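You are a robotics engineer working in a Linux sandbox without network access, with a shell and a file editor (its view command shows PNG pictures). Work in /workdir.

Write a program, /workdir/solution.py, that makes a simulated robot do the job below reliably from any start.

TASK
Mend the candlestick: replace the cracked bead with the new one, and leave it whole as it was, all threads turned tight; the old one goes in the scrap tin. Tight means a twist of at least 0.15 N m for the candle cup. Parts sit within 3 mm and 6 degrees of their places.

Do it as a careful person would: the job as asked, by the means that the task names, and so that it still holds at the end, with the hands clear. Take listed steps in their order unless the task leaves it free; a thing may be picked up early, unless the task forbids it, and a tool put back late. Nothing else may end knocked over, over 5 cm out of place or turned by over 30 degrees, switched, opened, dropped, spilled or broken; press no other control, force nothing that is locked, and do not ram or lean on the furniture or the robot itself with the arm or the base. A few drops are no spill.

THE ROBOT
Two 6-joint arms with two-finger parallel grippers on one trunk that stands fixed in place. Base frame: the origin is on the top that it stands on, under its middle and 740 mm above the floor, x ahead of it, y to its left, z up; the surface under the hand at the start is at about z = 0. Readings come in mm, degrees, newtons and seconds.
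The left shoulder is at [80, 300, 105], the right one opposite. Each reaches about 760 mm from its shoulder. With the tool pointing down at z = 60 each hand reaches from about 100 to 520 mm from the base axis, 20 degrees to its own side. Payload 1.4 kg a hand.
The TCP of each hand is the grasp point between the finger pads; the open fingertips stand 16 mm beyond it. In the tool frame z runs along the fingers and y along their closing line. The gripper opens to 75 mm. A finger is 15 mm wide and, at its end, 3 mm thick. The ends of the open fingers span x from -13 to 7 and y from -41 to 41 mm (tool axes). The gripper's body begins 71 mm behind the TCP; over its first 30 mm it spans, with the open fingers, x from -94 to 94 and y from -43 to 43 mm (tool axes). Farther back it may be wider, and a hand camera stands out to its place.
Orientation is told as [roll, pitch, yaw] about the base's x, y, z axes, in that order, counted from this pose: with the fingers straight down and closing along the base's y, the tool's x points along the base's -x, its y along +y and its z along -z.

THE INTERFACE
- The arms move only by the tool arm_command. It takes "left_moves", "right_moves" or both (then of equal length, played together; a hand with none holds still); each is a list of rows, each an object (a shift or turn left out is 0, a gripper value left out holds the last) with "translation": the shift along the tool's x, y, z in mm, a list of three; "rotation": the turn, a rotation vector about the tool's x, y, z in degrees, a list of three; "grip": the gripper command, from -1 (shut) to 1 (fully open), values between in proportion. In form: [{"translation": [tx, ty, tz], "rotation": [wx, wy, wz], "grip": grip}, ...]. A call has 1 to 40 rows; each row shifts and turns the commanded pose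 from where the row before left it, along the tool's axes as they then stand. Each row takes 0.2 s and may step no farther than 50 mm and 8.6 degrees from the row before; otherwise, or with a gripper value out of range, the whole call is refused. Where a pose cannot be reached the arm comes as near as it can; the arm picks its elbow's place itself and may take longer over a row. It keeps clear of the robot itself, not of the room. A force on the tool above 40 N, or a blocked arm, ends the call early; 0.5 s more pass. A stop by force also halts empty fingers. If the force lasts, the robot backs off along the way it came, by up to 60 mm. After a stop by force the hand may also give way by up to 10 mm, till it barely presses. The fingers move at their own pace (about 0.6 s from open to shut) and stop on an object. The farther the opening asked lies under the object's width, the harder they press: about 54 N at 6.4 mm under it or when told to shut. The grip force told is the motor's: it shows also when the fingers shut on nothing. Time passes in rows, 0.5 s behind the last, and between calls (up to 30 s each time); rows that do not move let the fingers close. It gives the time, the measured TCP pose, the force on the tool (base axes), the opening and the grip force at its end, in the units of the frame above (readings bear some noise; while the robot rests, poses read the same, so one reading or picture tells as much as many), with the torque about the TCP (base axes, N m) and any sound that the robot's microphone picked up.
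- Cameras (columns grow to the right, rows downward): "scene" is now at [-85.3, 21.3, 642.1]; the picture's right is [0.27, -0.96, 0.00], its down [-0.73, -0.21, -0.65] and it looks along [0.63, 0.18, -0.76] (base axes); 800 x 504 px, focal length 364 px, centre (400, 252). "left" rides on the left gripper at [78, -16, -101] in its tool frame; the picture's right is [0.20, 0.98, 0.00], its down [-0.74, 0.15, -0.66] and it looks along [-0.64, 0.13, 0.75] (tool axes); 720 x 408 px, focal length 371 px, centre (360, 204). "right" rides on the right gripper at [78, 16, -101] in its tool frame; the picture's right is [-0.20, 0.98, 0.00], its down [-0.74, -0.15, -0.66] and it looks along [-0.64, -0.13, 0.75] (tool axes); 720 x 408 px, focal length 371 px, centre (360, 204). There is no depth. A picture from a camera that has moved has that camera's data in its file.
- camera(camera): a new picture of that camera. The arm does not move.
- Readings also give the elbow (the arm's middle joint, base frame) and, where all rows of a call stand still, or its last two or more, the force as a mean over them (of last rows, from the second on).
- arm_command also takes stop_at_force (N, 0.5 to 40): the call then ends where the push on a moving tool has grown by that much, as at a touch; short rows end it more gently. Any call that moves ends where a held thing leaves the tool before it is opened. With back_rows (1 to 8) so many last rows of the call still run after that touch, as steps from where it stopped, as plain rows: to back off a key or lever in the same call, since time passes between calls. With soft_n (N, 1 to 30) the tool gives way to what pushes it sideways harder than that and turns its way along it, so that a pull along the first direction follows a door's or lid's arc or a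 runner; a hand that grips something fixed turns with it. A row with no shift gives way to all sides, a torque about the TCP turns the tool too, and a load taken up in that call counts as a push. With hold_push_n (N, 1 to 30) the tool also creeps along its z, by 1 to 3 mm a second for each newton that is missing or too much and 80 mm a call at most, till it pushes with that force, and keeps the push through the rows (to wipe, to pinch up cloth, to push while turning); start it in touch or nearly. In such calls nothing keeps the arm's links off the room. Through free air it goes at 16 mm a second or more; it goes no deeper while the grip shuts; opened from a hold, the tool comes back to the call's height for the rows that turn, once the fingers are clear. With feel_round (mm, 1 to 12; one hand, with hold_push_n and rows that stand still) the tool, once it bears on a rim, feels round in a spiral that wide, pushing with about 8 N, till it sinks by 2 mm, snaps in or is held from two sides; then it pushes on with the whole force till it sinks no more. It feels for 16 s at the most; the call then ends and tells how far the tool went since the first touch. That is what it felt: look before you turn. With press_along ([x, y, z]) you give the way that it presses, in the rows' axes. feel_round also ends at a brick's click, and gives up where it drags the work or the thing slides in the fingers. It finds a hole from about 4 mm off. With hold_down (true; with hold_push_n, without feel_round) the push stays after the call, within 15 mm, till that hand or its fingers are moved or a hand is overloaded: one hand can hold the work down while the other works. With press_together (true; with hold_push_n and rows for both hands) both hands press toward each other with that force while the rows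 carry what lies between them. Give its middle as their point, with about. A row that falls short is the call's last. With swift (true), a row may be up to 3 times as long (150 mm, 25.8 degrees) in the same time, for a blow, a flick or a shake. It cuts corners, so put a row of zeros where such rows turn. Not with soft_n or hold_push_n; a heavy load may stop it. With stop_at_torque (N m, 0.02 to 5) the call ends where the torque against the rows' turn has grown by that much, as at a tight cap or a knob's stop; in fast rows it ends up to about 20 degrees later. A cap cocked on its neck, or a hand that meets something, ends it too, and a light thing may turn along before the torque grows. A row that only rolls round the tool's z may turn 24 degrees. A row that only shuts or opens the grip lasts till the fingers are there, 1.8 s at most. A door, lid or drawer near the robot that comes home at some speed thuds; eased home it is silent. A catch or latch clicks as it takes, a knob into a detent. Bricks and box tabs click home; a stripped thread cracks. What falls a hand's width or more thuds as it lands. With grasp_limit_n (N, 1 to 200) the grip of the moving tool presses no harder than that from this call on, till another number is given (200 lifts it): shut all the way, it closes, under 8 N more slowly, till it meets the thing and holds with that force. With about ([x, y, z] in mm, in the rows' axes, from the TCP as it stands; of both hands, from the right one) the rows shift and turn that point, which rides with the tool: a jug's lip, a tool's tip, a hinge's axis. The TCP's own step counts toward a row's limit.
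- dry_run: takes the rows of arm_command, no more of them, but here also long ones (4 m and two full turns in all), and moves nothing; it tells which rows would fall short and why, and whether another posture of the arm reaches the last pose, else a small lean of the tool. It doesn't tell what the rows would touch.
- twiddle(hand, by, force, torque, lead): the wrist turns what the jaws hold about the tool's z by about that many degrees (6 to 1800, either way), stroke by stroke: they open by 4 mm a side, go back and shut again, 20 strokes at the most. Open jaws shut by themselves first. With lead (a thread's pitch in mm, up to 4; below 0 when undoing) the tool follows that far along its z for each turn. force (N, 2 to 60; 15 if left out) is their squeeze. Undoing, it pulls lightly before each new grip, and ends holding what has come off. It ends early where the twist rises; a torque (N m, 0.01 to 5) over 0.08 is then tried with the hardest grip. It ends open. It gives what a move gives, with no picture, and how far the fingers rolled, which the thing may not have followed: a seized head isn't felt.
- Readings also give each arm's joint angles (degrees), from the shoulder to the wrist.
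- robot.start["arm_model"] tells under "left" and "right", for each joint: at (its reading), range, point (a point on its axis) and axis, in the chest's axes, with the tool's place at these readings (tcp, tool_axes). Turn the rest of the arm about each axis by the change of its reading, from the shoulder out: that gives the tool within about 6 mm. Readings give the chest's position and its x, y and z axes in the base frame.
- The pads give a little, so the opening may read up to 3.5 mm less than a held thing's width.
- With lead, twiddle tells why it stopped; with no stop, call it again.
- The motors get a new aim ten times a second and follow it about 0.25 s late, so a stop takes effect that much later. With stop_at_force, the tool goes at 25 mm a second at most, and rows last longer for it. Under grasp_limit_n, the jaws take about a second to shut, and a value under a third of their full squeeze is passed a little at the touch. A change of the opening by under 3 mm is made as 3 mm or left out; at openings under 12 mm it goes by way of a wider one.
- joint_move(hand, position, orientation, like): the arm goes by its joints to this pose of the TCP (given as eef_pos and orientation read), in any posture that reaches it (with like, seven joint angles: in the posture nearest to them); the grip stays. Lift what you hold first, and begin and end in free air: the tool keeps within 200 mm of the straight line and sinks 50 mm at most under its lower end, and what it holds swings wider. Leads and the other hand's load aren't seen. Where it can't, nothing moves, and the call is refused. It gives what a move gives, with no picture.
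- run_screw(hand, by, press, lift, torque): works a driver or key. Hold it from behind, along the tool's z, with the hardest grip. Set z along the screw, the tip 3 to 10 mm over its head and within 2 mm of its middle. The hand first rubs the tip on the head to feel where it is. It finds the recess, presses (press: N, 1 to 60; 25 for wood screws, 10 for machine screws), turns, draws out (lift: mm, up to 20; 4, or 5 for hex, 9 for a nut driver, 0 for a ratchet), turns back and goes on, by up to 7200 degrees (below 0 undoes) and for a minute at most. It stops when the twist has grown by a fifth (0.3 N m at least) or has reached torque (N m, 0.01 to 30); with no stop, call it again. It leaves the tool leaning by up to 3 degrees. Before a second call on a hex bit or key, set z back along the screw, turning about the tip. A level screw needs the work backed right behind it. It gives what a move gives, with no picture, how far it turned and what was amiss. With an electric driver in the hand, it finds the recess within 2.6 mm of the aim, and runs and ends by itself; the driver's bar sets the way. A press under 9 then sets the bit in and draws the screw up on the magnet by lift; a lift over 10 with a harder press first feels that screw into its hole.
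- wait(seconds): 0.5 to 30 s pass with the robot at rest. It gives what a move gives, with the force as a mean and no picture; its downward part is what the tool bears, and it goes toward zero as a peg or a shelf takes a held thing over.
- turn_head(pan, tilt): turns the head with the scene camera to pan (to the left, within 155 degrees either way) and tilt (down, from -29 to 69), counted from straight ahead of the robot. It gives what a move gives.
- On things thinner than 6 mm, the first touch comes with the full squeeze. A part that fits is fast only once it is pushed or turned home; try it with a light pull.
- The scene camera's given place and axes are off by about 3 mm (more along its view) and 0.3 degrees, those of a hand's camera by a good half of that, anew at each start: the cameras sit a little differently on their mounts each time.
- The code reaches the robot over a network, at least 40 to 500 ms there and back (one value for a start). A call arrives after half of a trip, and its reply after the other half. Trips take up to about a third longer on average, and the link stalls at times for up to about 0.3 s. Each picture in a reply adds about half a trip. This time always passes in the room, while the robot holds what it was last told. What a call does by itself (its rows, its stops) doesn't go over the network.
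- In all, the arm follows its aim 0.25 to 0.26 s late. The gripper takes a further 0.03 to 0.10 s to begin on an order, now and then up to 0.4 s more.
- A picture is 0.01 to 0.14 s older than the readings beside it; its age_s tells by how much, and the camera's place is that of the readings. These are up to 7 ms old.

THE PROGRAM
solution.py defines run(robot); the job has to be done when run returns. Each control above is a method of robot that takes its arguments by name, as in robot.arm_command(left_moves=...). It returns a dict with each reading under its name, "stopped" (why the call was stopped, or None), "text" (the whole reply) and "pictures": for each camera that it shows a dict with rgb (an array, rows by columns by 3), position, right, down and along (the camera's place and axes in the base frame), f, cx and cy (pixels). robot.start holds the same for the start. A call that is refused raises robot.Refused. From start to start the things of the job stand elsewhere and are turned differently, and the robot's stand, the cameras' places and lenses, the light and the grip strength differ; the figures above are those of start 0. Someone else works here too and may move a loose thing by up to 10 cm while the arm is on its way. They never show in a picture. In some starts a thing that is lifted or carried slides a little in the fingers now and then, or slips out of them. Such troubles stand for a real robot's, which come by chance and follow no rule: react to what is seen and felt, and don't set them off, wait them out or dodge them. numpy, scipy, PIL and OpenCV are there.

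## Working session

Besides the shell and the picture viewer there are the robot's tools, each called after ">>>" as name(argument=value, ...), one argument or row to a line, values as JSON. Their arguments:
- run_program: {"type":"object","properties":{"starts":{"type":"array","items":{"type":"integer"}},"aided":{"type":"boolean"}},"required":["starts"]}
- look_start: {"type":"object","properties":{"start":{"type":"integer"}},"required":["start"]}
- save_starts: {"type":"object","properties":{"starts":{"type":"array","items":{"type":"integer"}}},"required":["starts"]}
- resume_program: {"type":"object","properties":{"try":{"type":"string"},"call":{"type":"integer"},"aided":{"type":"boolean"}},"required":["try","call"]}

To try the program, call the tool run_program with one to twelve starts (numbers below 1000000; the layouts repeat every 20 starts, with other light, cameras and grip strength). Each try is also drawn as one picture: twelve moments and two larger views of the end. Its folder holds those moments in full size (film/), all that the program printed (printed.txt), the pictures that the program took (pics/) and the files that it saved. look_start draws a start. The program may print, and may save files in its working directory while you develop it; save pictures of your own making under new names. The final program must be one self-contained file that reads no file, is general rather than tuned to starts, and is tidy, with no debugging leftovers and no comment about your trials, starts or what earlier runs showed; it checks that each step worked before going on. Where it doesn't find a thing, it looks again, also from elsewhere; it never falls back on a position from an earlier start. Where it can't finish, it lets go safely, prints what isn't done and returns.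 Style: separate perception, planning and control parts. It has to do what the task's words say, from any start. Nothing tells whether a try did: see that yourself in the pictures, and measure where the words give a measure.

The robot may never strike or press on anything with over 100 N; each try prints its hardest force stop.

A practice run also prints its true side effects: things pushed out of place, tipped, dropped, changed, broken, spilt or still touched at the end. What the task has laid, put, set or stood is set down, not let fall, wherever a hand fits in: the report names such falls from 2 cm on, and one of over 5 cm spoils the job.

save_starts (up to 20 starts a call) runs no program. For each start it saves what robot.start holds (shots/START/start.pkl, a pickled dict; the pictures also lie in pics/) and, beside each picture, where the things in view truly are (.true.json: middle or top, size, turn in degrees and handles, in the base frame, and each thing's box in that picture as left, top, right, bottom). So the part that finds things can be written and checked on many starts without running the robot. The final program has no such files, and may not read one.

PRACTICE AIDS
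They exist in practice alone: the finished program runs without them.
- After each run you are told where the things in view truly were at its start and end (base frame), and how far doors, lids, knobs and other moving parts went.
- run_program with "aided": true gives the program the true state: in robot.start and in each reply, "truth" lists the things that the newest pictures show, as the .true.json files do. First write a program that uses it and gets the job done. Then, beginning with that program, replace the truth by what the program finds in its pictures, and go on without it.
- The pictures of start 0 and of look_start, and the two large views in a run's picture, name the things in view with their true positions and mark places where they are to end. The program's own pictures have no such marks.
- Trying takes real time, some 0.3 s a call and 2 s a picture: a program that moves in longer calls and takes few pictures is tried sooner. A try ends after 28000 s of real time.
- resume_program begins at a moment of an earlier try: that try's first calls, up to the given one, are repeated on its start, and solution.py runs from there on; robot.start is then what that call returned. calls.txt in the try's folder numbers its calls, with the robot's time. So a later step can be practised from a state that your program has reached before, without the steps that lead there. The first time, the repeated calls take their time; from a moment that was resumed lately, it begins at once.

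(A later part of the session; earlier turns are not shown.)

```bash
cd /workdir/dev; cat src/70_scout.py src/60_arm.py
```

```text
# ======================================================================================
# Control, part 2: moving the cameras about, to keep the layout up to date.
# ======================================================================================


class Scout:
    """Calibrates the arms, takes them from place to place and looks for things."""

    GOOD_FIT, FAIR_FIT, FAINT_FIT, LIKELY = 0.23, 0.18, 0.15, 0.16
    TABLE_DIPS = (32, 44, 22, 56, 70)             # of the line of sight to a loose part, the best first

    def __init__(self, robot):
        self.robot = robot
        self.left, self.right = self.arms = [Arm(robot, side) for side in ("left", "right")]
        self.left.other, self.right.other = self.right, self.left
        self.calibration, self.first_views = None, []
        self.leads = []                           # where a lost part was taken to be, since one was last picked up
        self.layout = Layout(LEAFLET_ABOUT, Tabletop(), list(AS_FOUND), {})
        self.plan = {arm: Planner(arm, self.layout) for arm in self.arms}

    def calibrate(self):
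        """Both hands photograph the leaflet from many poses, high above everything on the table."""
        for arm in self.arms:
            arm.line(make_pose(arm.pose[:3, 3] + (-50, 25 * arm.model.sign, 60), leaning(0, 22)), 25)
            arm.move(self.plan[arm].swing(arm.goal_pose, self.plan[arm].high_pose(35)), arm.FULL_OPENING)
        self.robot.turn_head(pan=5, tilt=50)
        for attempt in range(3):
            self.calibration = Calibration({arm.side: arm.model for arm in self.arms}, self._scene_picture())
            for arm in self.arms:
                planner = self.plan[arm]
                for pose in planner.calibration_poses(np.random.default_rng(attempt)):
                    arm.move(planner.swing(arm.goal_pose, pose))
                    self.calibration.add(arm.side, *arm.snapshot())
                arm.move(planner.swing(arm.goal_pose, planner.high_pose(35)))
            self.calibration.locate_cameras()
            if self.calibration.locate_leaflet():
                self.calibration.refine()
                if min(self.calibration.refine().values()) >= 6:
                    self.layout.leaflet = self.calibration.leaflet
                    return
        raise Trouble("the arms could not be calibrated on the leaflet")

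    def survey(self):
        """Finds the candlestick, the tin and the new bead, and takes the table's height from the foot."""
        self._search_stick()
        self.locate_tin()
        self._search_new_bead()
        self.locate_stick(depth=16)
        self.calibration.lower_world(self.layout.stick[2])
        self.layout.stick[2] = 0
        self.first_views = [edges.without(silhouettes(edges.view, self.layout.poses)) for edges in self._scene_edges()]
        self.rest(self.right)
        self.locate_tin()

    def gets_to(self, arm, pose, opening=None):
        """Takes the hand to a pose if there is a clear way, and tells whether there was one."""
        legs = self.plan[arm].route(pose, max(arm.opening, opening or 0))
        for leg in legs or []:
            arm.move(leg, opening)
        return legs is not None

    def go(self, arm, pose, opening=None):
        if not self.gets_to(arm, pose, opening):
            raise Trouble(f"the {arm.side} hand has no clear way")

    def rest(self, arm):
        pose = self.plan[arm].high_pose(35)
        if np.abs(pose - arm.goal_pose).max() > 2:
            self.go(arm, pose)

    def edges(self, view, target=None):
        """The edges in a view, but for those that the arms cover: all of them, or those before a target."""
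        spheres = np.vstack([piece for arm in self.arms for piece in arm_spheres(arm, arm.pose, arm.opening)])
        if target is not None:
            spheres = spheres[(spheres[:, :2] - target[:2]) @ unit(target[:2] - view.origin[:2]) < 10]
        return Edges(view, covered_by(view, spheres))

    def locate_stick(self, arm=None, depth=5):
        """Measures where the candlestick stands, if possible by this hand; gives the views."""
        profile = self.layout.profile
        for _ in range(3):
            edges = self._look_at(at_height(self.layout.stick, 85), 290, (20, 10, 32, 0), ["stack"], arm)
            pose, score = fit_outline(profile, make_pose(at_height(self.layout.stick, 0)), edges, (15, 15, depth))
            if score > self.GOOD_FIT:
                self.layout.stick = pose[:3, 3]
                return edges
            self._search_stick()
        raise Trouble("the candlestick was not found")

    def confirm_stick(self, arm, depth=0):
        """The candlestick's place by one look from where the hand is, and the edges in that view."""
        layout, edges = self.layout, self.edges(arm.look(), self.layout.stick)
        pose, score = sight(layout.profile, make_pose(layout.stick), edges, (12, depth, 6))
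        if score < self.GOOD_FIT:
            raise Trouble("the candlestick is not where it was")
        return pose[:3, 3], edges

    def confirm_top(self, arm):
        """Corrects the candlestick's place, and makes sure that its topmost part is on it."""
        layout = self.layout
        layout.stick, edges = self.confirm_stick(arm)
        if not sits_on_rod(layout.threaded[-1], layout.seat(len(layout.threaded) - 1), [edges]):
            raise Trouble(f"the {layout.threaded[-1].name} is not on the rod")

    def locate_part(self, part):
        """Measures how a loose part lies, taking it to be at the level at which the hand has known it."""
        loose = self.layout.loose
        middle = part.middle(loose[part])
        edges = self._look_at(middle, 260, self.TABLE_DIPS, [part])
        floor = middle[2] - part.depth(tilt_of(loose[part]))
        loose[part] = find_lying(part, middle, edges, floor)
        NOTE[:] = [round(likeness(part, loose[part], edges, floor), 2)]
        if likeness(part, loose[part], edges, floor) < self.LIKELY:
            del loose[part]
            raise Trouble(f"the {part.name} is not where it was")

    def confirm_part(self, arm, part):
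        """Corrects a loose part's place, across the line of sight, by a look from where the hand is."""
        pose, view = self.layout.loose.pop(part), arm.look()
        steep = view.origin[2] - pose[2, 3] > apart(view.origin, pose[:3, 3])
        pose, score = sight(part.profile, pose, self.edges(view, pose[:3, 3]), (10, 9, 0) if steep else (10, 0, 9))
        if score < self.GOOD_FIT:
            raise Trouble(f"the {part.name} is not where it was")
        self.layout.loose[part] = pose

    def locate_at_tip(self, arm, reach):
        """The candlestick's place and the held part's pose, by both hands' cameras, level with the rod's tip."""
        layout, views = self.layout, [arm.look(), arm.other.look()]
        stick, score = find_rod(layout.profile, layout.stick, [self.edges(view, layout.stick) for view in views])
        if score < self.FAIR_FIT:
            raise Trouble("the candlestick is not where it was")
        pose, score = find_in_jaws(arm.held, arm.pose @ arm.hold, *views, reach)
        if score < self.FAINT_FIT:
            raise Trouble(f"the {arm.held.name} is not seen in the jaws")
        return at_height(stick, layout.stick[2]), shifted(pose, (layout.stick - stick)[2] * UP)

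    def check_stack(self):
        """Looks again at the candlestick, and at whether the part taken to be topmost is there."""
        layout, edges = self.layout, self.locate_stick()
        if layout.threaded and not sits_on_rod(layout.threaded[-1], layout.seat(len(layout.threaded) - 1), edges):
            layout.threaded.pop()

    def finds_on_rod(self, part):
        """Whether a part that has gone astray has slid on to the rod, as the next one there."""
        layout, count = self.layout, len(self.layout.threaded)
        if part not in AS_FOUND[count:count + 1] + MENDED[count:count + 1]:
            return False
        if part is CUP:
            layout.cup_turns = THREAD_TURNS
        edges = self.locate_stick()
        return sits_on_rod(part, layout.seat(count), edges)

    def finds_in_tin(self):
        """Whether there is a green bead in the tin."""
        self.locate_tin()
        views = itertools.islice(self._overviews(self.right), 3)
        return any(self.layout.tin.outside(place) < -5 for view in views
                   for place in find_green_beads(view, self.layout.leaflet))

    def find_on_table(self, part, lost_at):
        """Looks closely at each place within reach where a lost part may lie."""
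        tried = []
        for place in self._likely_places(part, lost_at):
            if (all(apart(place, other) > 25 for other in tried)
                    and min(apart(place, arm.model.base) for arm in self.arms) < 600):
                tried.append(at_height(place, 12))
                with contextlib.suppress(Trouble):
                    if self._finds_near(part, tried[-1]):
                        return
        self.leads = []
        raise Trouble(f"the {part.name} was not found")

    def _likely_places(self, part, lost_at):
        """Under a low hand; wherever something new shows, last if close to a known thing; all round about."""
        layout, crowded = self.layout, []
        if lost_at[2] < 100:
            yield lost_at
        for view, places in self._candidates(part):
            known = [(other.middle(pose), other.radius + 10) for other, pose in layout.loose.items()]
            known += [(layout.stick + 12 * UP, 45), (layout.tin.place + 18 * UP, 15)]
            known = [(view.on_level(view.project(point), 12), radius) for point, radius in known]
            alone = [all(apart(place, at) > radius for at, radius in known) for place in places]
            crowded += itertools.compress(places, np.logical_not(alone))
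            yield from itertools.islice(itertools.compress(places, alone), 3)
        yield from crowded
        yield from (lost_at + 80 * ring * ahead(60 * n / ring) for ring in (1, 2) for n in range(6 * ring))

    def _candidates(self, part):
        """Views, each with the places in it where a lost part may lie."""
        if part.colour != "silver":
            for view in self._overviews(self.left):
                yield view, [place for place, area in coloured_blobs(view, part.colour, 12, self.layout.leaflet)
                             if area < 4000]
        for before, after in zip(self.first_views, self._scene_edges()):
            yield after.view, changed_places(before, after, self.layout.boxes)

    def _finds_near(self, part, place):
        """Whether a close look shows a lost part about this place, and not another one that has been moved."""
        layout, loose = self.layout, self.layout.loose
        edges = self._look_at(place, 260, self.TABLE_DIPS[1:], list(loose))
        rest = [one.without(silhouettes(one.view, layout.poses)) for one in edges]

        def fit(kind, centre, views):
            pose = find_lying(kind, centre, views, layout.floor_at(centre))
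            middle = kind.middle(pose)
            return likeness(kind, pose, edges, layout.floor_at(middle)) * self._may_lie_at(kind, middle), pose

        centres = [place] + [place + 30 * ahead(angle) for angle in range(0, 360, 60)]
        best = max((fit(part, centre, rest) for centre in centres), key=lambda one: one[0])
        middle = part.middle(best[1])
        score, pose = max(best, fit(part, middle, edges), key=lambda one: one[0])
        NOTE[:] = [round(best[0], 2), round(score, 2)]
        if score < self.LIKELY:
            return False
        fits = {other: fit(other, middle, edges) for other in loose
                if other.colour == part.colour and other.flank is not part.flank}
        fits[part] = (1.15 * score, pose)
        winner = max(fits, key=lambda kind: fits[kind][0])
        loose[winner] = fits[winner][1]
        self.leads.append(middle)
        return winner is part

    def _may_lie_at(self, part, middle):
        """Not where another part is, nor where it was twice taken to be; and the bead in the tin is the old one."""
        return (all(apart(middle, other.middle(pose)) > 14 for other, pose in self.layout.poses.items()
                    if other is not part)
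                and sum(apart(middle, lead) < 12 for lead in self.leads) < 2
                and (part is not NEW_BEAD or self.layout.tin.outside(middle) > 0))

    def locate_tin(self):
        for view in self._overviews(self.right):
            tin = find_tin(self.edges(view), self.layout.leaflet)
            if tin:
                self.layout.tin = tin
                return
        raise Trouble("the scrap tin was not found")

    def _search_stick(self):
        for view in self._overviews(self.left):
            pose, score = search_outline(self.layout.profile, [self.edges(view)], WORK_AREA, 45)
            if score > self.GOOD_FIT:
                self.layout.stick = pose[:3, 3]
                return
        raise Trouble("the candlestick was not found")

    def _search_new_bead(self):
        layout = self.layout
        for view in self._overviews(self.left):
            old = view.on_level(view.project(layout.stick + 50 * UP), 20)
            for place in find_green_beads(view, layout.leaflet, 850):
                if apart(place, old) > 30 and layout.tin.outside(place) > 5:
                    layout.loose[NEW_BEAD] = make_pose(at_height(place, PAD.floor))
                    layout.pad = fit_box(PAD, place, self.edges(view))
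                    return
        raise Trouble("the new bead was not found")

    def _look_at(self, target, distance, dips, without, preferred=None):
        """Views of the target from two sides, by whichever free hand has room for them; else the head's view."""
        options = {arm: self.plan[arm].look_poses(target, distance, dips, without)
                   for arm in self.arms if not arm.held}
        arm = max(options, key=lambda option: (len(options[option]), option is preferred))
        edges = [self.edges(arm.look(), target) for pose in options[arm] if self.gets_to(arm, pose, arm.FULL_OPENING)]
        return edges or [self.edges(self._scene_view())]

    def _overviews(self, arm):
        """Wide views of the table: from the head, and from the hands for as long as more are wanted."""
        yield self._scene_view()
        for arm in (arm, arm.other):
            for idle in (arm.other, arm):
                self.rest(idle)
            yield self._scene_view()
            for pose in self.plan[arm].overview_poses():
                if self.gets_to(arm, pose):
                    yield arm.look()
                    yield self._scene_view()

    def _scene_edges(self):
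        """The head's views with both arms aside, and with each in turn over the middle, baring its own side."""
        for inward in (None, *self.arms):
            for arm in self.arms:
                if arm is not inward:
                    self.rest(arm)
            if inward:
                self.go(inward, self.plan[inward].high_pose(-35))
            yield self.edges(self._scene_view())

    def _scene_picture(self):
        return self.robot.camera(camera="scene")["pictures"]["scene"]

    def _scene_view(self):
        view = self.calibration.scene_view(self._scene_picture())
        self.layout.tabletop.add(view)
        self.layout.wall = max(self.layout.wall, self.layout.tabletop.left_edge())
        return view
# ======================================================================================
# Control, part 1: one arm, moved along true poses in spite of its friction and softness.
# ======================================================================================


class Trouble(Exception):
    """A step did not go as planned."""


class Arm:
    """Turns true tool poses into rows, and keeps what the robot last reported of this arm."""

    FRICTION = np.array([0.22, 0.33, 0.45, 0.42, 0.3, 0.3])    # degrees that a moving motor trails
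    BACKLASH = np.array([0.12, 0, 0, 0, 0, 0])                 # degrees that a link trails its motor
    SOFTNESS = 1 / np.radians([80, 80, 80, 10, 10, 10])        # degrees for each N m
    FULL_OPENING = 75.0

    def __init__(self, robot, side):
        self.robot, self.side, self.model = robot, side, Kinematics(side, robot.start)
        self.other, self.reply = None, robot.start
        self.friction = self.FRICTION + self.BACKLASH
        self.held, self.hold = None, None         # the part in the jaws, and its pose in the tool's frame
        self.way_out = None                       # while the hand is among things: a pose straight out of them
        self.failures = []                        # the motors' angles of goals that the arm did not get to
        self._start_afresh()

    @property
    def motors(self):
        return self.model.solve(read_tool_pose(self.reply, self.side)) - self._backlash()

    @property
    def pose(self):
        return self.model.true_pose(self.motors)

    @property
    def goal_pose(self):
        return self.model.true_pose(self.goal)

    @property
    def opening(self):
        return self.reply[self.side + "_grip_width"]

    @property
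    def twist(self):
        return self.reply[self.side + "_wrist_torque"][2]

    def snapshot(self):
        """The motors' angles and a picture taken at them."""
        picture = self.robot.camera(camera=self.side)["pictures"][self.side]
        return self.model.motors_at(picture) - self._backlash(), picture

    def look(self):
        motors, picture = self.snapshot()
        return View(picture, self.model.true_pose(motors) @ self.model.mount)

    def follow(self, poses, press=0.0, opening=None, **options):
        """One row for each pose; press (N, one value or one a pose) bears down on what is touched."""
        if min(self.model.slack(pose) for pose in poses) < 0:
            raise Trouble(f"a place is out of the {self.side} arm's reach")
        commands = []
        for pose, force in zip(poses, np.broadcast_to(press, len(poses))):
            motors = self.model.motors_for(pose)
            self.lead = np.clip(self.lead + 3 * (motors - self.goal), -self.friction, self.friction)
            self.goal = motors
            commands.append(motors + self.lead + force * self._give(motors))
        self._send(commands, opening, **options)

    def move(self, poses, opening=None):
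        """A move through free air, whose miss teaches friction and the drift of the aim."""
        self.follow(poses, opening=opening)
        trail = np.clip(self.goal - self.motors, -0.3, 0.3) * np.trunc(self.lead / self.friction)
        self.friction = np.clip(self.friction + 0.05 * trail, 0.6 * self.FRICTION, 2.5 * self.FRICTION)
        wanted, reached = self.model.chain(self.goal)[0], self.model.chain(self.motors)[0]
        turn = from_rotvec(0.3 * to_rotvec(reached[:3, :3] @ wanted[:3, :3].T))
        self.aim = make_pose(self.aim[:3, 3] + 0.3 * (reached - wanted)[:3, 3], turn @ self.aim[:3, :3])

    def line(self, pose, step=10.0):
        self.move(blend(self.goal_pose, pose, step, 4.0))

    def push(self, pose, step, press=0.0):
        """A straight move in touch with something."""
        self.follow(blend(self.goal_pose, pose, step, 4.0), press)

    def turn_against(self, poses, press, torque):
        """Follows the poses until the twist against the turn has grown by this much; tells if it has."""
        try:
            self.follow(poses, press, stop_at_torque=torque)
        except Trouble as trouble:
            if "torque" not in str(trouble):
                raise
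            return True
        return False

    def settle(self, tolerance, tries=4):
        """Creeps on to the goal, each joint led by as much as it was just seen to trail."""
        for _ in range(tries):
            if np.linalg.norm((self.pose - self.goal_pose)[:3, 3]) < tolerance:
                return
            miss, trail = self.goal - self.motors, self.model.solve(self.aim) - self.motors
            onward = np.sign(miss) * np.maximum(trail * np.sign(miss), 0.7 * self.friction)
            lead = np.where(np.abs(miss) < 0.08, trail, onward)
            self.lead = np.clip(lead, -self.friction, self.friction)
            self._send([self.goal + lead])

    def bear_down(self, force):
        """Presses down where the hand is, but is not aimed so far past that it would count as blocked."""
        step = inverse(self.model.chain(self.goal)[0]) @ self.model.chain(self.goal + self._give(self.goal))[0]
        force = min(force, 125 / np.linalg.norm(step[:3, 3]), 23.5 / np.linalg.norm(to_rotvec(step[:3, :3])))
        self.follow([self.goal_pose] * 6, press=np.linspace(0, force, 6))

    def set_jaws(self, opening, squeeze=None):
        limit = {} if squeeze is None else {"grasp_limit_n": squeeze}
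        self._call([{"grip": self._grip_value(opening)}], **limit)

    def grips(self, span):
        """Whether the closed jaws stand as wide as a thing of this span."""
        return -8.5 < self.opening - span < 3

    def still_holds(self):
        return self.grips(jaw_span(self.held, self.hold))

    def has_failed_at(self, pose):
        return any(np.abs(self.model.motors_for(pose) - goal).max() < 10 for goal in self.failures)

    def _start_afresh(self):
        self.lead = np.zeros(6)
        self.aim, self.goal = read_tool_pose(self.reply, self.side), self.motors

    def _backlash(self):
        return self.BACKLASH * self.lead / self.friction

    def _grip_value(self, opening):
        return float(np.clip(2 * opening / self.FULL_OPENING - 1, -1, 1))

    def _give(self, motors):
        """By how much the joints must be aimed past a pose to press down with 1 N there."""
        pose, axes, points = self.model.chain(motors)
        return -np.cross(axes, pose[:3, 3] - points)[:, 2] / 1000 * (self.SOFTNESS + self.model.SAG)

    def _send(self, commands, opening=None, **options):
        """Rows are rounded as the robot rounds them, so that the aim kept here stays true."""
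        rows = []
        for command in commands:
            for pose in blend(self.aim, self.model.chain(command)[0], 45.0, 8.0):
                step = inverse(self.aim) @ pose
                shift, turn = step[:3, 3].round(1), to_rotvec(step[:3, :3]).round(2)
                self.aim = self.aim @ make_pose(shift, from_rotvec(turn))
                rows.append({"translation": shift.tolist(), "rotation": turn.tolist()})
        if opening is not None:
            rows[0]["grip"] = self._grip_value(opening)
        for first in range(0, len(rows), 40):
            self._call(rows[first:first + 40], **options)

    def _call(self, rows, **options):
        self.reply = self.robot.arm_command(**{self.side + "_moves": rows}, **options)
        stop = self.reply["stopped"]
        miss = min(np.linalg.norm(self.reply[self.side + "_eef_pos"] - pose[:3, 3])
                   for pose in (self.aim, self.model.chain(self.goal)[0]))
        fell_short = "out of reach" in self.reply["text"] and miss > 12
        if "left the tool" in (stop or ""):
            self.held = None
        if stop:                                  # a stop makes both arms aim at where they are
            self.other.reply = self.reply
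            self.other._start_afresh()
        if fell_short or "blocked" in (stop or ""):
            self.failures.append(self.goal)
        if stop or fell_short:
            self._start_afresh()
            raise Trouble(stop or f"the {self.side} arm fell short")
```

```bash
cd /workdir/dev; cat src/50_planning.py
```

```text
# ======================================================================================
# Planning: what stands where, and poses and routes that keep clear of it.
# ======================================================================================

GRASP_DEPTH = 9.0                                 # from the TCP toward the fingertips to a part's axis
FINGER_SPHERES = np.array([                       # tool x, distance from the pad, tool z, radius
    (-1, 1, 11, 5), (-10, 2, 2, 6), (1, 2, -1, 6), (-21, 4, -14, 9), (-3, 4, -16, 9), (-33, 8, -34, 12),
    (-16, 9, -33, 12), (0, 9, -33, 12), (-4, 17, -53, 15), (-30, 15, -54, 14), (-56, 10, -56, 11),
    (-80, 6, -59, 10)], float)
HAND_SPHERES = np.array([(x, y, -83, 14) for x in (-82, -44, -5) for y in (-34, -11, 11, 34)]
                        + [(-44, 0, -112, 36), (-44, 0, -160, 42), (20, 0, -104, 20), (50, 0, -106, 20)], float)
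CAMERA_SPHERES = np.array([(86, -28, -110, 19), (86, -8, -110, 19)], float)
ROBOT_POSTS = [(0, 0, 50, 650), (60, 300, 60, 110), (60, -300, 60, 110), (60, 235, 45, 6), (60, -235, 45, 6)]


@dataclass
class Layout:
    """What the robot knows of the table. Places and poses are those of the middles of undersides."""

    leaflet: np.ndarray
    tabletop: Tabletop
    threaded: list
    loose: dict
    stick: np.ndarray = None
    tin: Box = None
    pad: Box = None
    wall: float = 520.0                           # its y, to the left of the table
    cup_turns: float = 0.0                        # by which the cup has been unscrewed

    @property
    def cup_rise(self):
        return np.clip(self.cup_turns, 0, THREAD_TURNS) * THREAD_PITCH

    @property
    def profile(self):
        return stack_profile(self.threaded, self.cup_rise)

    @property
    def boxes(self):
        return [box for box in (self.tin, self.pad) if box]

    @property
    def poses(self):
        """Those of all the parts that are known, on the rod or loose."""
        return {part: make_pose(self.seat(n)) for n, part in enumerate(self.threaded)} | self.loose

    def seat(self, count):
        """The place of the part that has so many others under it on the rod."""
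        return self.stick + (stack_height(MENDED[:count]) + self.cup_rise * (MENDED[count] is CUP)) * UP

    def floor_at(self, place):
        """The height of what a thing at this place lies on."""
        return max(box.floor * (box.outside(place) < 0) for box in self.boxes)

    def cup_grip(self, heading):
        """The pose in which the jaws hold the cup by its lip."""
        return make_pose(self.stick + (stack_height(MENDED) - 3.5 + self.cup_rise) * UP, leaning(heading, 45))

    def posts(self, without=()):
        """The obstacles as upright cylinders: rows of x, y, radius and top."""
        posts = list(ROBOT_POSTS)
        if self.stick is not None:
            tiers = [(47, 7), (36, 14), (25, 20)]
            if "stack" not in without:
                tiers += [(14, stack_height([])), (ROD_RADIUS, ROD_TOP)]
                tiers += [(part.radius, stack_height(self.threaded[:n + 1])) for n, part in enumerate(self.threaded)]
            posts += [(*self.stick[:2], *tier) for tier in tiers]
        for part, pose in self.loose.items():
            if part not in without:
                upright, (x, y, z) = abs(pose[2, 2]) > 0.9, part.middle(pose)
                posts.append((x, y, part.radius, z + part.height / 2) if upright
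                             else (x, y, np.hypot(part.radius, part.height / 2), z + part.radius))
        return np.array(posts, float)

    def gaps(self, points, without=()):
        """How far each point is from the nearest obstacle."""
        posts = self.posts(without)
        aside = np.linalg.norm(points[:, None, :2] - posts[:, :2], axis=2) - posts[:, 2]
        gaps = np.hypot(np.maximum(aside, 0), np.maximum(points[:, None, 2] - posts[:, 3], 0)).min(axis=1)
        return np.min([gaps, *(box.gaps(points) for box in self.boxes if box not in without)], axis=0)


def arm_spheres(arm, pose, opening):
    """The hand with what it holds, the forearm and the upper arm, each as rows of x, y, z and radius."""
    pieces = [HAND_SPHERES, CAMERA_SPHERES * (1, arm.model.sign, 1, 1)]
    pieces += [(FINGER_SPHERES + (0, opening / 2, 0, 0)) * (1, side, 1, 1) for side in (-1, 1)]
    if arm.held:
        radius, height = arm.held.radius - 6, arm.held.height
        rims = [ahead(angle) * radius + z * UP for angle in range(0, 360, 45) for z in (6, height / 2, height - 6)]
        pieces.append(np.c_[apply(arm.hold, rims), np.full(len(rims), 6)])
    hand = np.vstack(pieces)
    hand[:, :3] = apply(pose, hand[:, :3])
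    _, axes, (_, shoulder, elbow, hinge, wrist, _) = arm.model.chain(arm.model.motors_for(pose))
    over = unit(np.cross(hinge - elbow, axes[2]))
    motor = np.linspace(wrist, hinge, 4)[:2] + 64 * arm.model.sign * axes[4]
    forearm = np.vstack([np.linspace(elbow, hinge, 6) + np.outer([0, 18, 14, 10, 8, 0], over), motor])
    return (hand, np.c_[forearm, [58, 44, 44, 44, 50, 44, 44, 40]],
            np.c_[np.linspace(shoulder, elbow, 12), np.full(12, 37)])


def sphere_gaps(spheres, others):
    """How far each of the spheres is from the nearest of the others."""
    return (cdist(spheres[:, :3], others[:, :3]) - others[:, 3]).min(axis=1) - spheres[:, 3]


def planned_hold(part, lean, tilt=0.0, turn=0.0):
    """The pose of a part in the tool's frame, when it is taken with this lean.

    It lies at this tilt, its top toward the hand's heading, or with a turn of 90 degrees toward one of the jaws.
    """
    pose, axes = part.posed(part.depth(tilt) * UP, tilt, turn), leaning(0, lean)
    point = part.middle(pose) if turn else apply(pose, part.grip_height * UP)
    return inverse(make_pose(at_height(point, max(point[2], 9)) - GRASP_DEPTH * axes[:, 2], axes)) @ pose


def as_gripped(part, pose, heading):
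    """The tilt and the turn, as for planned_hold, into which jaws with this heading swivel a loose part."""
    across = pose[:3, 2] @ ahead(heading + 90)
    if abs(across) > 0.9:
        return tilt_of(pose), 90 * np.sign(across)
    return heading_of((pose[2, 2], pose[:3, 2] @ ahead(heading))), 0


def by_ends(hold):
    return abs(hold[1, 2]) > 0.7


def upright_lean(hold):
    """The lean of the fingers at which a part that is held in this way, not by its ends, is upright."""
    return -heading_of((-hold[2, 2], hold[0, 2]))


def jaw_span(part, hold):
    return part.height if by_ends(hold) else 2 * part.radius


def jaw_opening(part, hold):
    return min(jaw_span(part, hold) + 22, 75)


def carrying(hold, place, heading):
    """The tool pose that puts a part, held in this way, upright at this place."""
    return make_pose(place, rot(2, heading)) @ inverse(hold)


def foot_press(stick, heading, out=24, height=19):
    """The pose in which the shut fingers, one above the other, bear on the dome of the foot."""
    axes = leaning(heading, 50) @ rot(2, 90)
    return make_pose(stick - out * ahead(heading) + height * UP - 16 * axes[:, 2], axes)


def backed_off(pose, back, up):
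    return shifted(pose, up * UP - back * ahead(heading_of(pose[:3, 2])))


def off_rod(pose):
    """Where the hand waits before a grasp at the rod."""
    return backed_off(pose, 55, 12)


def off_table(pose):
    """Where the hand waits before a grasp on the table."""
    return pose @ make_pose(-60 * UP)


def lifted(pose):
    """Where the hand is after it has taken a part from the table, and before it sets one down."""
    return shifted(pose, 45 * UP)


def way_between(first, last):
    return [first, *blend(first, last, 22, 90)]


def ways_at_table(pose):
    return [*way_between(pose, off_table(pose)), lifted(pose)]


class Planner:
    """Chooses poses and routes for one arm."""

    MARGIN, OTHER_ARM_MARGIN, WORKING_ARM_MARGIN = 15.0, 25.0, 45.0

    def __init__(self, arm, layout):
        self.arm, self.other, self.layout = arm, arm.other, layout
        self.model = arm.model
        self.trail = []                           # the stops of the last routes, which lead out of tight corners

    def bearing(self, place):
        return heading_of(place - self.model.base)

    def gaps(self, poses, opening, without=(), other_poses=()):
        """For each pose, the least gap (mm) between the arm and anything else.

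        With "table" left out, the fingertips and what they hold may touch it, and brush what stands on it.
        """
        arms = [arm_spheres(self.arm, pose, opening) for pose in poses]
        spheres = np.vstack([piece for hand, forearm, _ in arms for piece in (hand, forearm)])
        local = apply(inverse(self.layout.leaflet), spheres[:, :3])
        outside = np.c_[np.abs(local[:, :2]) - LEAFLET_HALF_SIZE, -local[:, 2]]
        others = np.vstack([piece for pose in [self.other.pose, *other_poses]
                            for piece in arm_spheres(self.other, pose, self.other.opening)])
        margin = self.WORKING_ARM_MARGIN if other_poses else self.OTHER_ARM_MARGIN
        low, tips = "table" in without, ("table" in without) & (spheres[:, 3] <= 6)
        gaps = np.min([self.layout.gaps(spheres[:, :3], without) - spheres[:, 3] + 4 * low + 5 * tips,
                       np.where(tips, np.inf, spheres[:, 2] - spheres[:, 3] + 5 * low),
                       np.linalg.norm(np.maximum(outside, 0), axis=1) - spheres[:, 3] + 9 * tips,
                       self.layout.wall - spheres[:, 1] - spheres[:, 3],
                       sphere_gaps(spheres, others) - margin], axis=0)
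        to_itself = [sphere_gaps(hand, upper_arm).min() for hand, _, upper_arm in arms]
        return np.minimum(gaps.reshape(len(poses), -1).min(axis=1), to_itself)

    def room(self, poses, opening, without=(), other_poses=()):
        """The least gap at any of these poses; -inf where one of them is out of reach."""
        if min(self.model.slack(pose) for pose in poses) < 2 or any(map(self.arm.has_failed_at, poses)):
            return -np.inf
        return self.gaps(poses, opening, without, other_poses).min()

    def best_heading(self, place, poses_for, opening, without=(), offsets=range(-75, 76, 15), usual=0, drawback=None):
        """The heading, near the arm's own bearing, for which the given poses have the most room."""
        merits = {}
        for offset in offsets:
            heading = self.bearing(place) + offset
            room = self.room(poses_for(heading), opening, without)
            if room > 8:
                merits[heading] = min(room, 25) - 0.1 * abs(offset - usual) - (drawback(heading) if drawback else 0)
        return max(merits, key=merits.get, default=None)

    def route(self, goal, opening):
        """Legs, each a list of poses, on the shortest clear way from where the hand is to the goal."""
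        ends = [self.arm.goal_pose, goal]
        end_gaps = self.gaps(ends, opening)

        def clear(poses):
            away = cdist([pose[:3, 3] for pose in poses], [end[:3, 3] for end in ends])
            need = np.minimum((end_gaps - 1.5 + 0.15 * away).min(axis=1), self.MARGIN)
            return np.all(self.gaps(poses, opening) >= need)

        for count in (0, 30, 120):
            stops = ends + [pose for pose in self._stops(ends, count) if self.model.slack(pose) > 3 and clear([pose])]
            angles = np.array([self.model.motors_for(pose) for pose in stops])
            costs, legs = cdist(angles, angles) + 15, {}
            for _ in range(300):
                before = dijkstra(costs, indices=0, return_predecessors=True)[1]
                if before[1] < 0:
                    break
                path = [1]
                while path[0] != 0:
                    path.insert(0, before[path[0]])
                for a, b in itertools.pairwise(path):
                    if (a, b) not in legs:
                        legs[a, b] = self.swing(stops[a], stops[b])
                        if not clear(legs[a, b]):
                            costs[a, b] = costs[b, a] = np.inf
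                            break
                else:
                    self.trail = self.trail[-8:] + [stops[n] for n in path[:-1]]
                    return [legs[pair] for pair in itertools.pairwise(path)]
        return None

    def _stops(self, ends, count):
        """Poses by which a route may go: back from and above its ends, earlier ones, and scattered ones."""
        if count == 0:
            return []
        stops = [backed_off(end, back, up) @ make_pose(np.zeros(3), rot(1, -up / 10)) for end in ends
                 for back in (0, 45, 100) for up in (0, 45, 100, 170) if back or up]
        stops += self.trail
        chance, bearings = np.random.default_rng(count), [self.bearing(end[:3, 3]) for end in ends]
        for _ in range(count):
            bearing = chance.uniform(min(bearings) - 30, max(bearings) + 30)
            place = at_height(self.model.base + chance.uniform(200, 400) * ahead(bearing), chance.uniform(90, 330))
            stops.append(make_pose(place, leaning(bearing + chance.uniform(-40, 40), chance.uniform(25, 65))))
        for end in ends * (count // 2 - 15):
            stops.append(self.model.true_pose(self.model.motors_for(end) + chance.normal(0, chance.uniform(5, 25), 6)))
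        return stops

    def swing(self, first, last):
        """Poses on the way that the joints take evenly, eased at both ends."""
        a, b = self.model.motors_for(first), self.model.motors_for(last)
        count = len(blend(first, last, 20, 4.5)) + 1
        shares = (1 - np.cos(np.pi * np.arange(1, count + 1) / count)) / 2
        return [self.model.true_pose(a + (b - a) * share) for share in shares]

    def look_pose(self, target, distance, headings, dips, without, other_poses=()):
        """The first pose with room in which the camera sees the target between the open fingers."""
        eye = self.model.mount[:3, 3]
        sighted = eye + distance * unit(Calibration.OPEN_FINGERTIPS.mean(axis=0) - eye)
        for heading, dip in itertools.product(headings, dips):
            axes = leaning(heading, 57 - dip)
            pose = make_pose(target - axes @ sighted, axes)
            line = np.linspace(apply(pose, eye), target, 20)[:-4]
            if (self.layout.gaps(line, without).min() > 15
                    and self.room([pose], 75, other_poses=other_poses) > 16):
                return pose
        return None

    def look_poses(self, target, distance, dips, without):
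        """Poses for two looks at the target, one from each side; the nearer comes first."""
        offsets = np.array([28, 42, 56, 70, 85, 18])
        poses = [self.look_pose(target, distance, self.bearing(target) + side * offsets, dips, without)
                 for side in (-1, 1)]
        if all(pose is None for pose in poses):
            poses = [self.look_pose(target, distance, [self.bearing(target)], dips, without)]
        return sorted((pose for pose in poses if pose is not None),
                      key=lambda pose: np.linalg.norm(pose[:3, 3] - self.arm.pose[:3, 3]))

    def watch_pose(self, working):
        """A pose in which the camera sees the rod's tip from the side, while the other hand has this pose there."""
        target = self.layout.stick + 150 * UP
        headings = self.bearing(target) + np.arange(-60, 61, 10)
        along = {heading: ahead(heading) @ ahead(heading_of(working[:3, 2])) for heading in headings}
        headings = sorted((h for h in headings if -0.88 < along[h] < 0.35), key=lambda h: abs(along[h] + 0.3))
        poses = (self.look_pose(target, distance, [heading], (12, 24, 2), ["stack"], [working])
                 for heading in headings for distance in (240, 200, 280))
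        return next((pose for pose in poses if pose is not None), None)

    def stroke(self):
        """The first and last heading of the widest turn of the cup that the hand has room for."""
        headings = self.bearing(self.layout.stick) + np.arange(-50, 51, 10)
        labels, count = ndimage.label([self.room([self.layout.cup_grip(h)], 55, ["stack"]) > 10 for h in headings])
        widest = headings[labels == np.bincount(labels)[1:].argmax() + 1] if count else []
        return (widest[0], widest[-1]) if len(widest) > 2 else None

    def overview_poses(self):
        """Poses from which the camera sees much of the table, from above."""
        poses = [self.high_pose(bearing, 280, 22) for bearing in (5, 40, -30, -60)]
        return [pose for pose in poses if self.room([pose], 75) > 15]

    def calibration_poses(self, chance):
        """Varied poses, from the arm's own side to the middle, that face the back of the table."""
        for y in np.linspace(330, 20, 10):
            while True:
                place = np.array([chance.uniform(220, 350), y * self.model.sign, chance.uniform(255, 320)])
                heading = heading_of(LEAFLET_ABOUT[:3, 3] - place) + chance.uniform(-25, 25)
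                pose = make_pose(place, leaning(heading, chance.uniform(25, 48)) @ rot(2, chance.uniform(-25, 25)))
                if self.model.slack(pose) > 4:
                    yield pose
                    break

    def high_pose(self, bearing, reach=230, lean=42):
        heading = bearing * self.model.sign
        return make_pose(at_height(self.model.base + reach * ahead(heading), 260), leaning(heading, lean))

    def table_grip(self, part):
        """The best way to take a loose part so that it can be put upright: its merit, heading and hold."""
        pose, grips = self.layout.loose[part], [(-np.inf, None, None)]
        place, bearing, upright = part.middle(pose), self.bearing(pose[:3, 3]), tilt_of(pose) <= 15
        first = bearing if upright else heading_of(pose[:3, 2])
        for heading in first + np.arange(0, 360, 15):
            tilt, turn = as_gripped(part, pose, heading)
            taken, offset = part.posed(place, tilt, heading + turn), abs((heading - bearing + 180) % 360 - 180)
            askew = np.degrees(np.arccos(min(taken[:3, 2] @ pose[:3, 2], 1)))
            if offset > 125 or askew > (70 if part.rests == BEAD_RESTS else 20):
                continue
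            for lean in [part.lean, 20, 0, -20, 65] if upright else range(-42, 67, 6):
                hold = planned_hold(part, lean, tilt, turn)
                tool, needed = taken @ inverse(hold), upright_lean(hold)
                room = self.room(ways_at_table(tool), jaw_opening(part, hold), [part, "table"])
                unfit = 1.5 * max(needed - 42, -32 - needed, 0) if not turn else 120 + abs(lean - 20) / 5
                unfit = abs(lean - part.lean) if upright else min(unfit, 100 + unfit / 6)
                unfit += 40 * (abs(needed) - 42 > part.tipping and not turn)
                if room > 2:
                    grips.append((min(room, 25, 6 * room - 50) - offset / 10 - unfit - askew, heading, hold))
        return max(grips, key=lambda grip: grip[0])

    def parking_pose(self, part, hold, used):
        """A pose for the held part, as nearly upright as can be, on a bare place if possible not among the used."""
        tilts = [tilt for tilt in sorted(range(-180, 181, 6), key=abs)
                 if -52 < upright_lean(hold) - tilt < 58 and part.may_be_left_at(abs(tilt))]
        levels = [(self._free_spots(part, spacing, lanes, used), room)
                  for spacing, room, lanes in [(50, 15, 1), (28, 12, 1), (24, 9, 0.75)]]
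        opening = jaw_opening(part, hold)
        for tilt, (spots, room) in itertools.product([87] if by_ends(hold) else tilts, levels):
            offsets = (0, 45, -45, 90, -90) if abs(tilt) < 14 else (180 * (tilt > 0), 90, -90, 135, -135, 45, -45)
            for offset, spot in itertools.product(offsets, spots):
                pose = part.posed(spot + part.depth(tilt) * UP, tilt, self.bearing(spot) + offset)
                tool = pose @ inverse(hold)
                if all(self.room(poses, opening, ["table"]) > room for poses in ([tool], ways_at_table(tool))):
                    return pose
        return None

    def _free_spots(self, part, spacing, lane_share, used):
        """Bare places that leave room for all that is to come: first those near the candlestick, off the trunk."""
        layout, base = self.layout, self.model.base
        spots = np.array([at_height(base + reach * ahead(bearing * self.model.sign), 0)
                          for reach in range(240, 500, 15) for bearing in range(-85, 95, 3)])
        free = (layout.gaps(spots) > part.radius + spacing) & layout.tabletop.are_bare(spots, part.radius + spacing)
        for place, toward, width, length in self._lanes(part):
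            way, offsets = unit(at_height(toward - place, 0)), spots - at_height(place, 0)
            aside = offsets - np.clip(offsets @ way, 0, length)[:, None] * way
            free &= np.linalg.norm(aside, axis=1) > lane_share * width + part.radius
        return sorted(spots[free], key=lambda spot: apart(spot, layout.stick) + 0.5 * apart(spot, base)
                      + 10 * max(-55 - self.model.sign * self.bearing(spot), 0)
                      + 300 * sum(apart(spot, place) < 70 for place in used))

    def _lanes(self, part):
        """The ways to the things that are wanted before this part: place, shoulder, half width and length."""
        layout, bases = self.layout, (self.model.base, self.other.model.base)
        lanes = [(layout.stick, base, 100, 220) for base in bases]
        lanes += [(layout.tin.place, min(bases, key=lambda base: base[1]), 110, 160)]
        return lanes + [(pose[:3, 3], self.model.base, other.radius + 42, 180) for other, pose in layout.loose.items()
                        if other not in MENDED or part not in MENDED or MENDED.index(other) < MENDED.index(part)]
```

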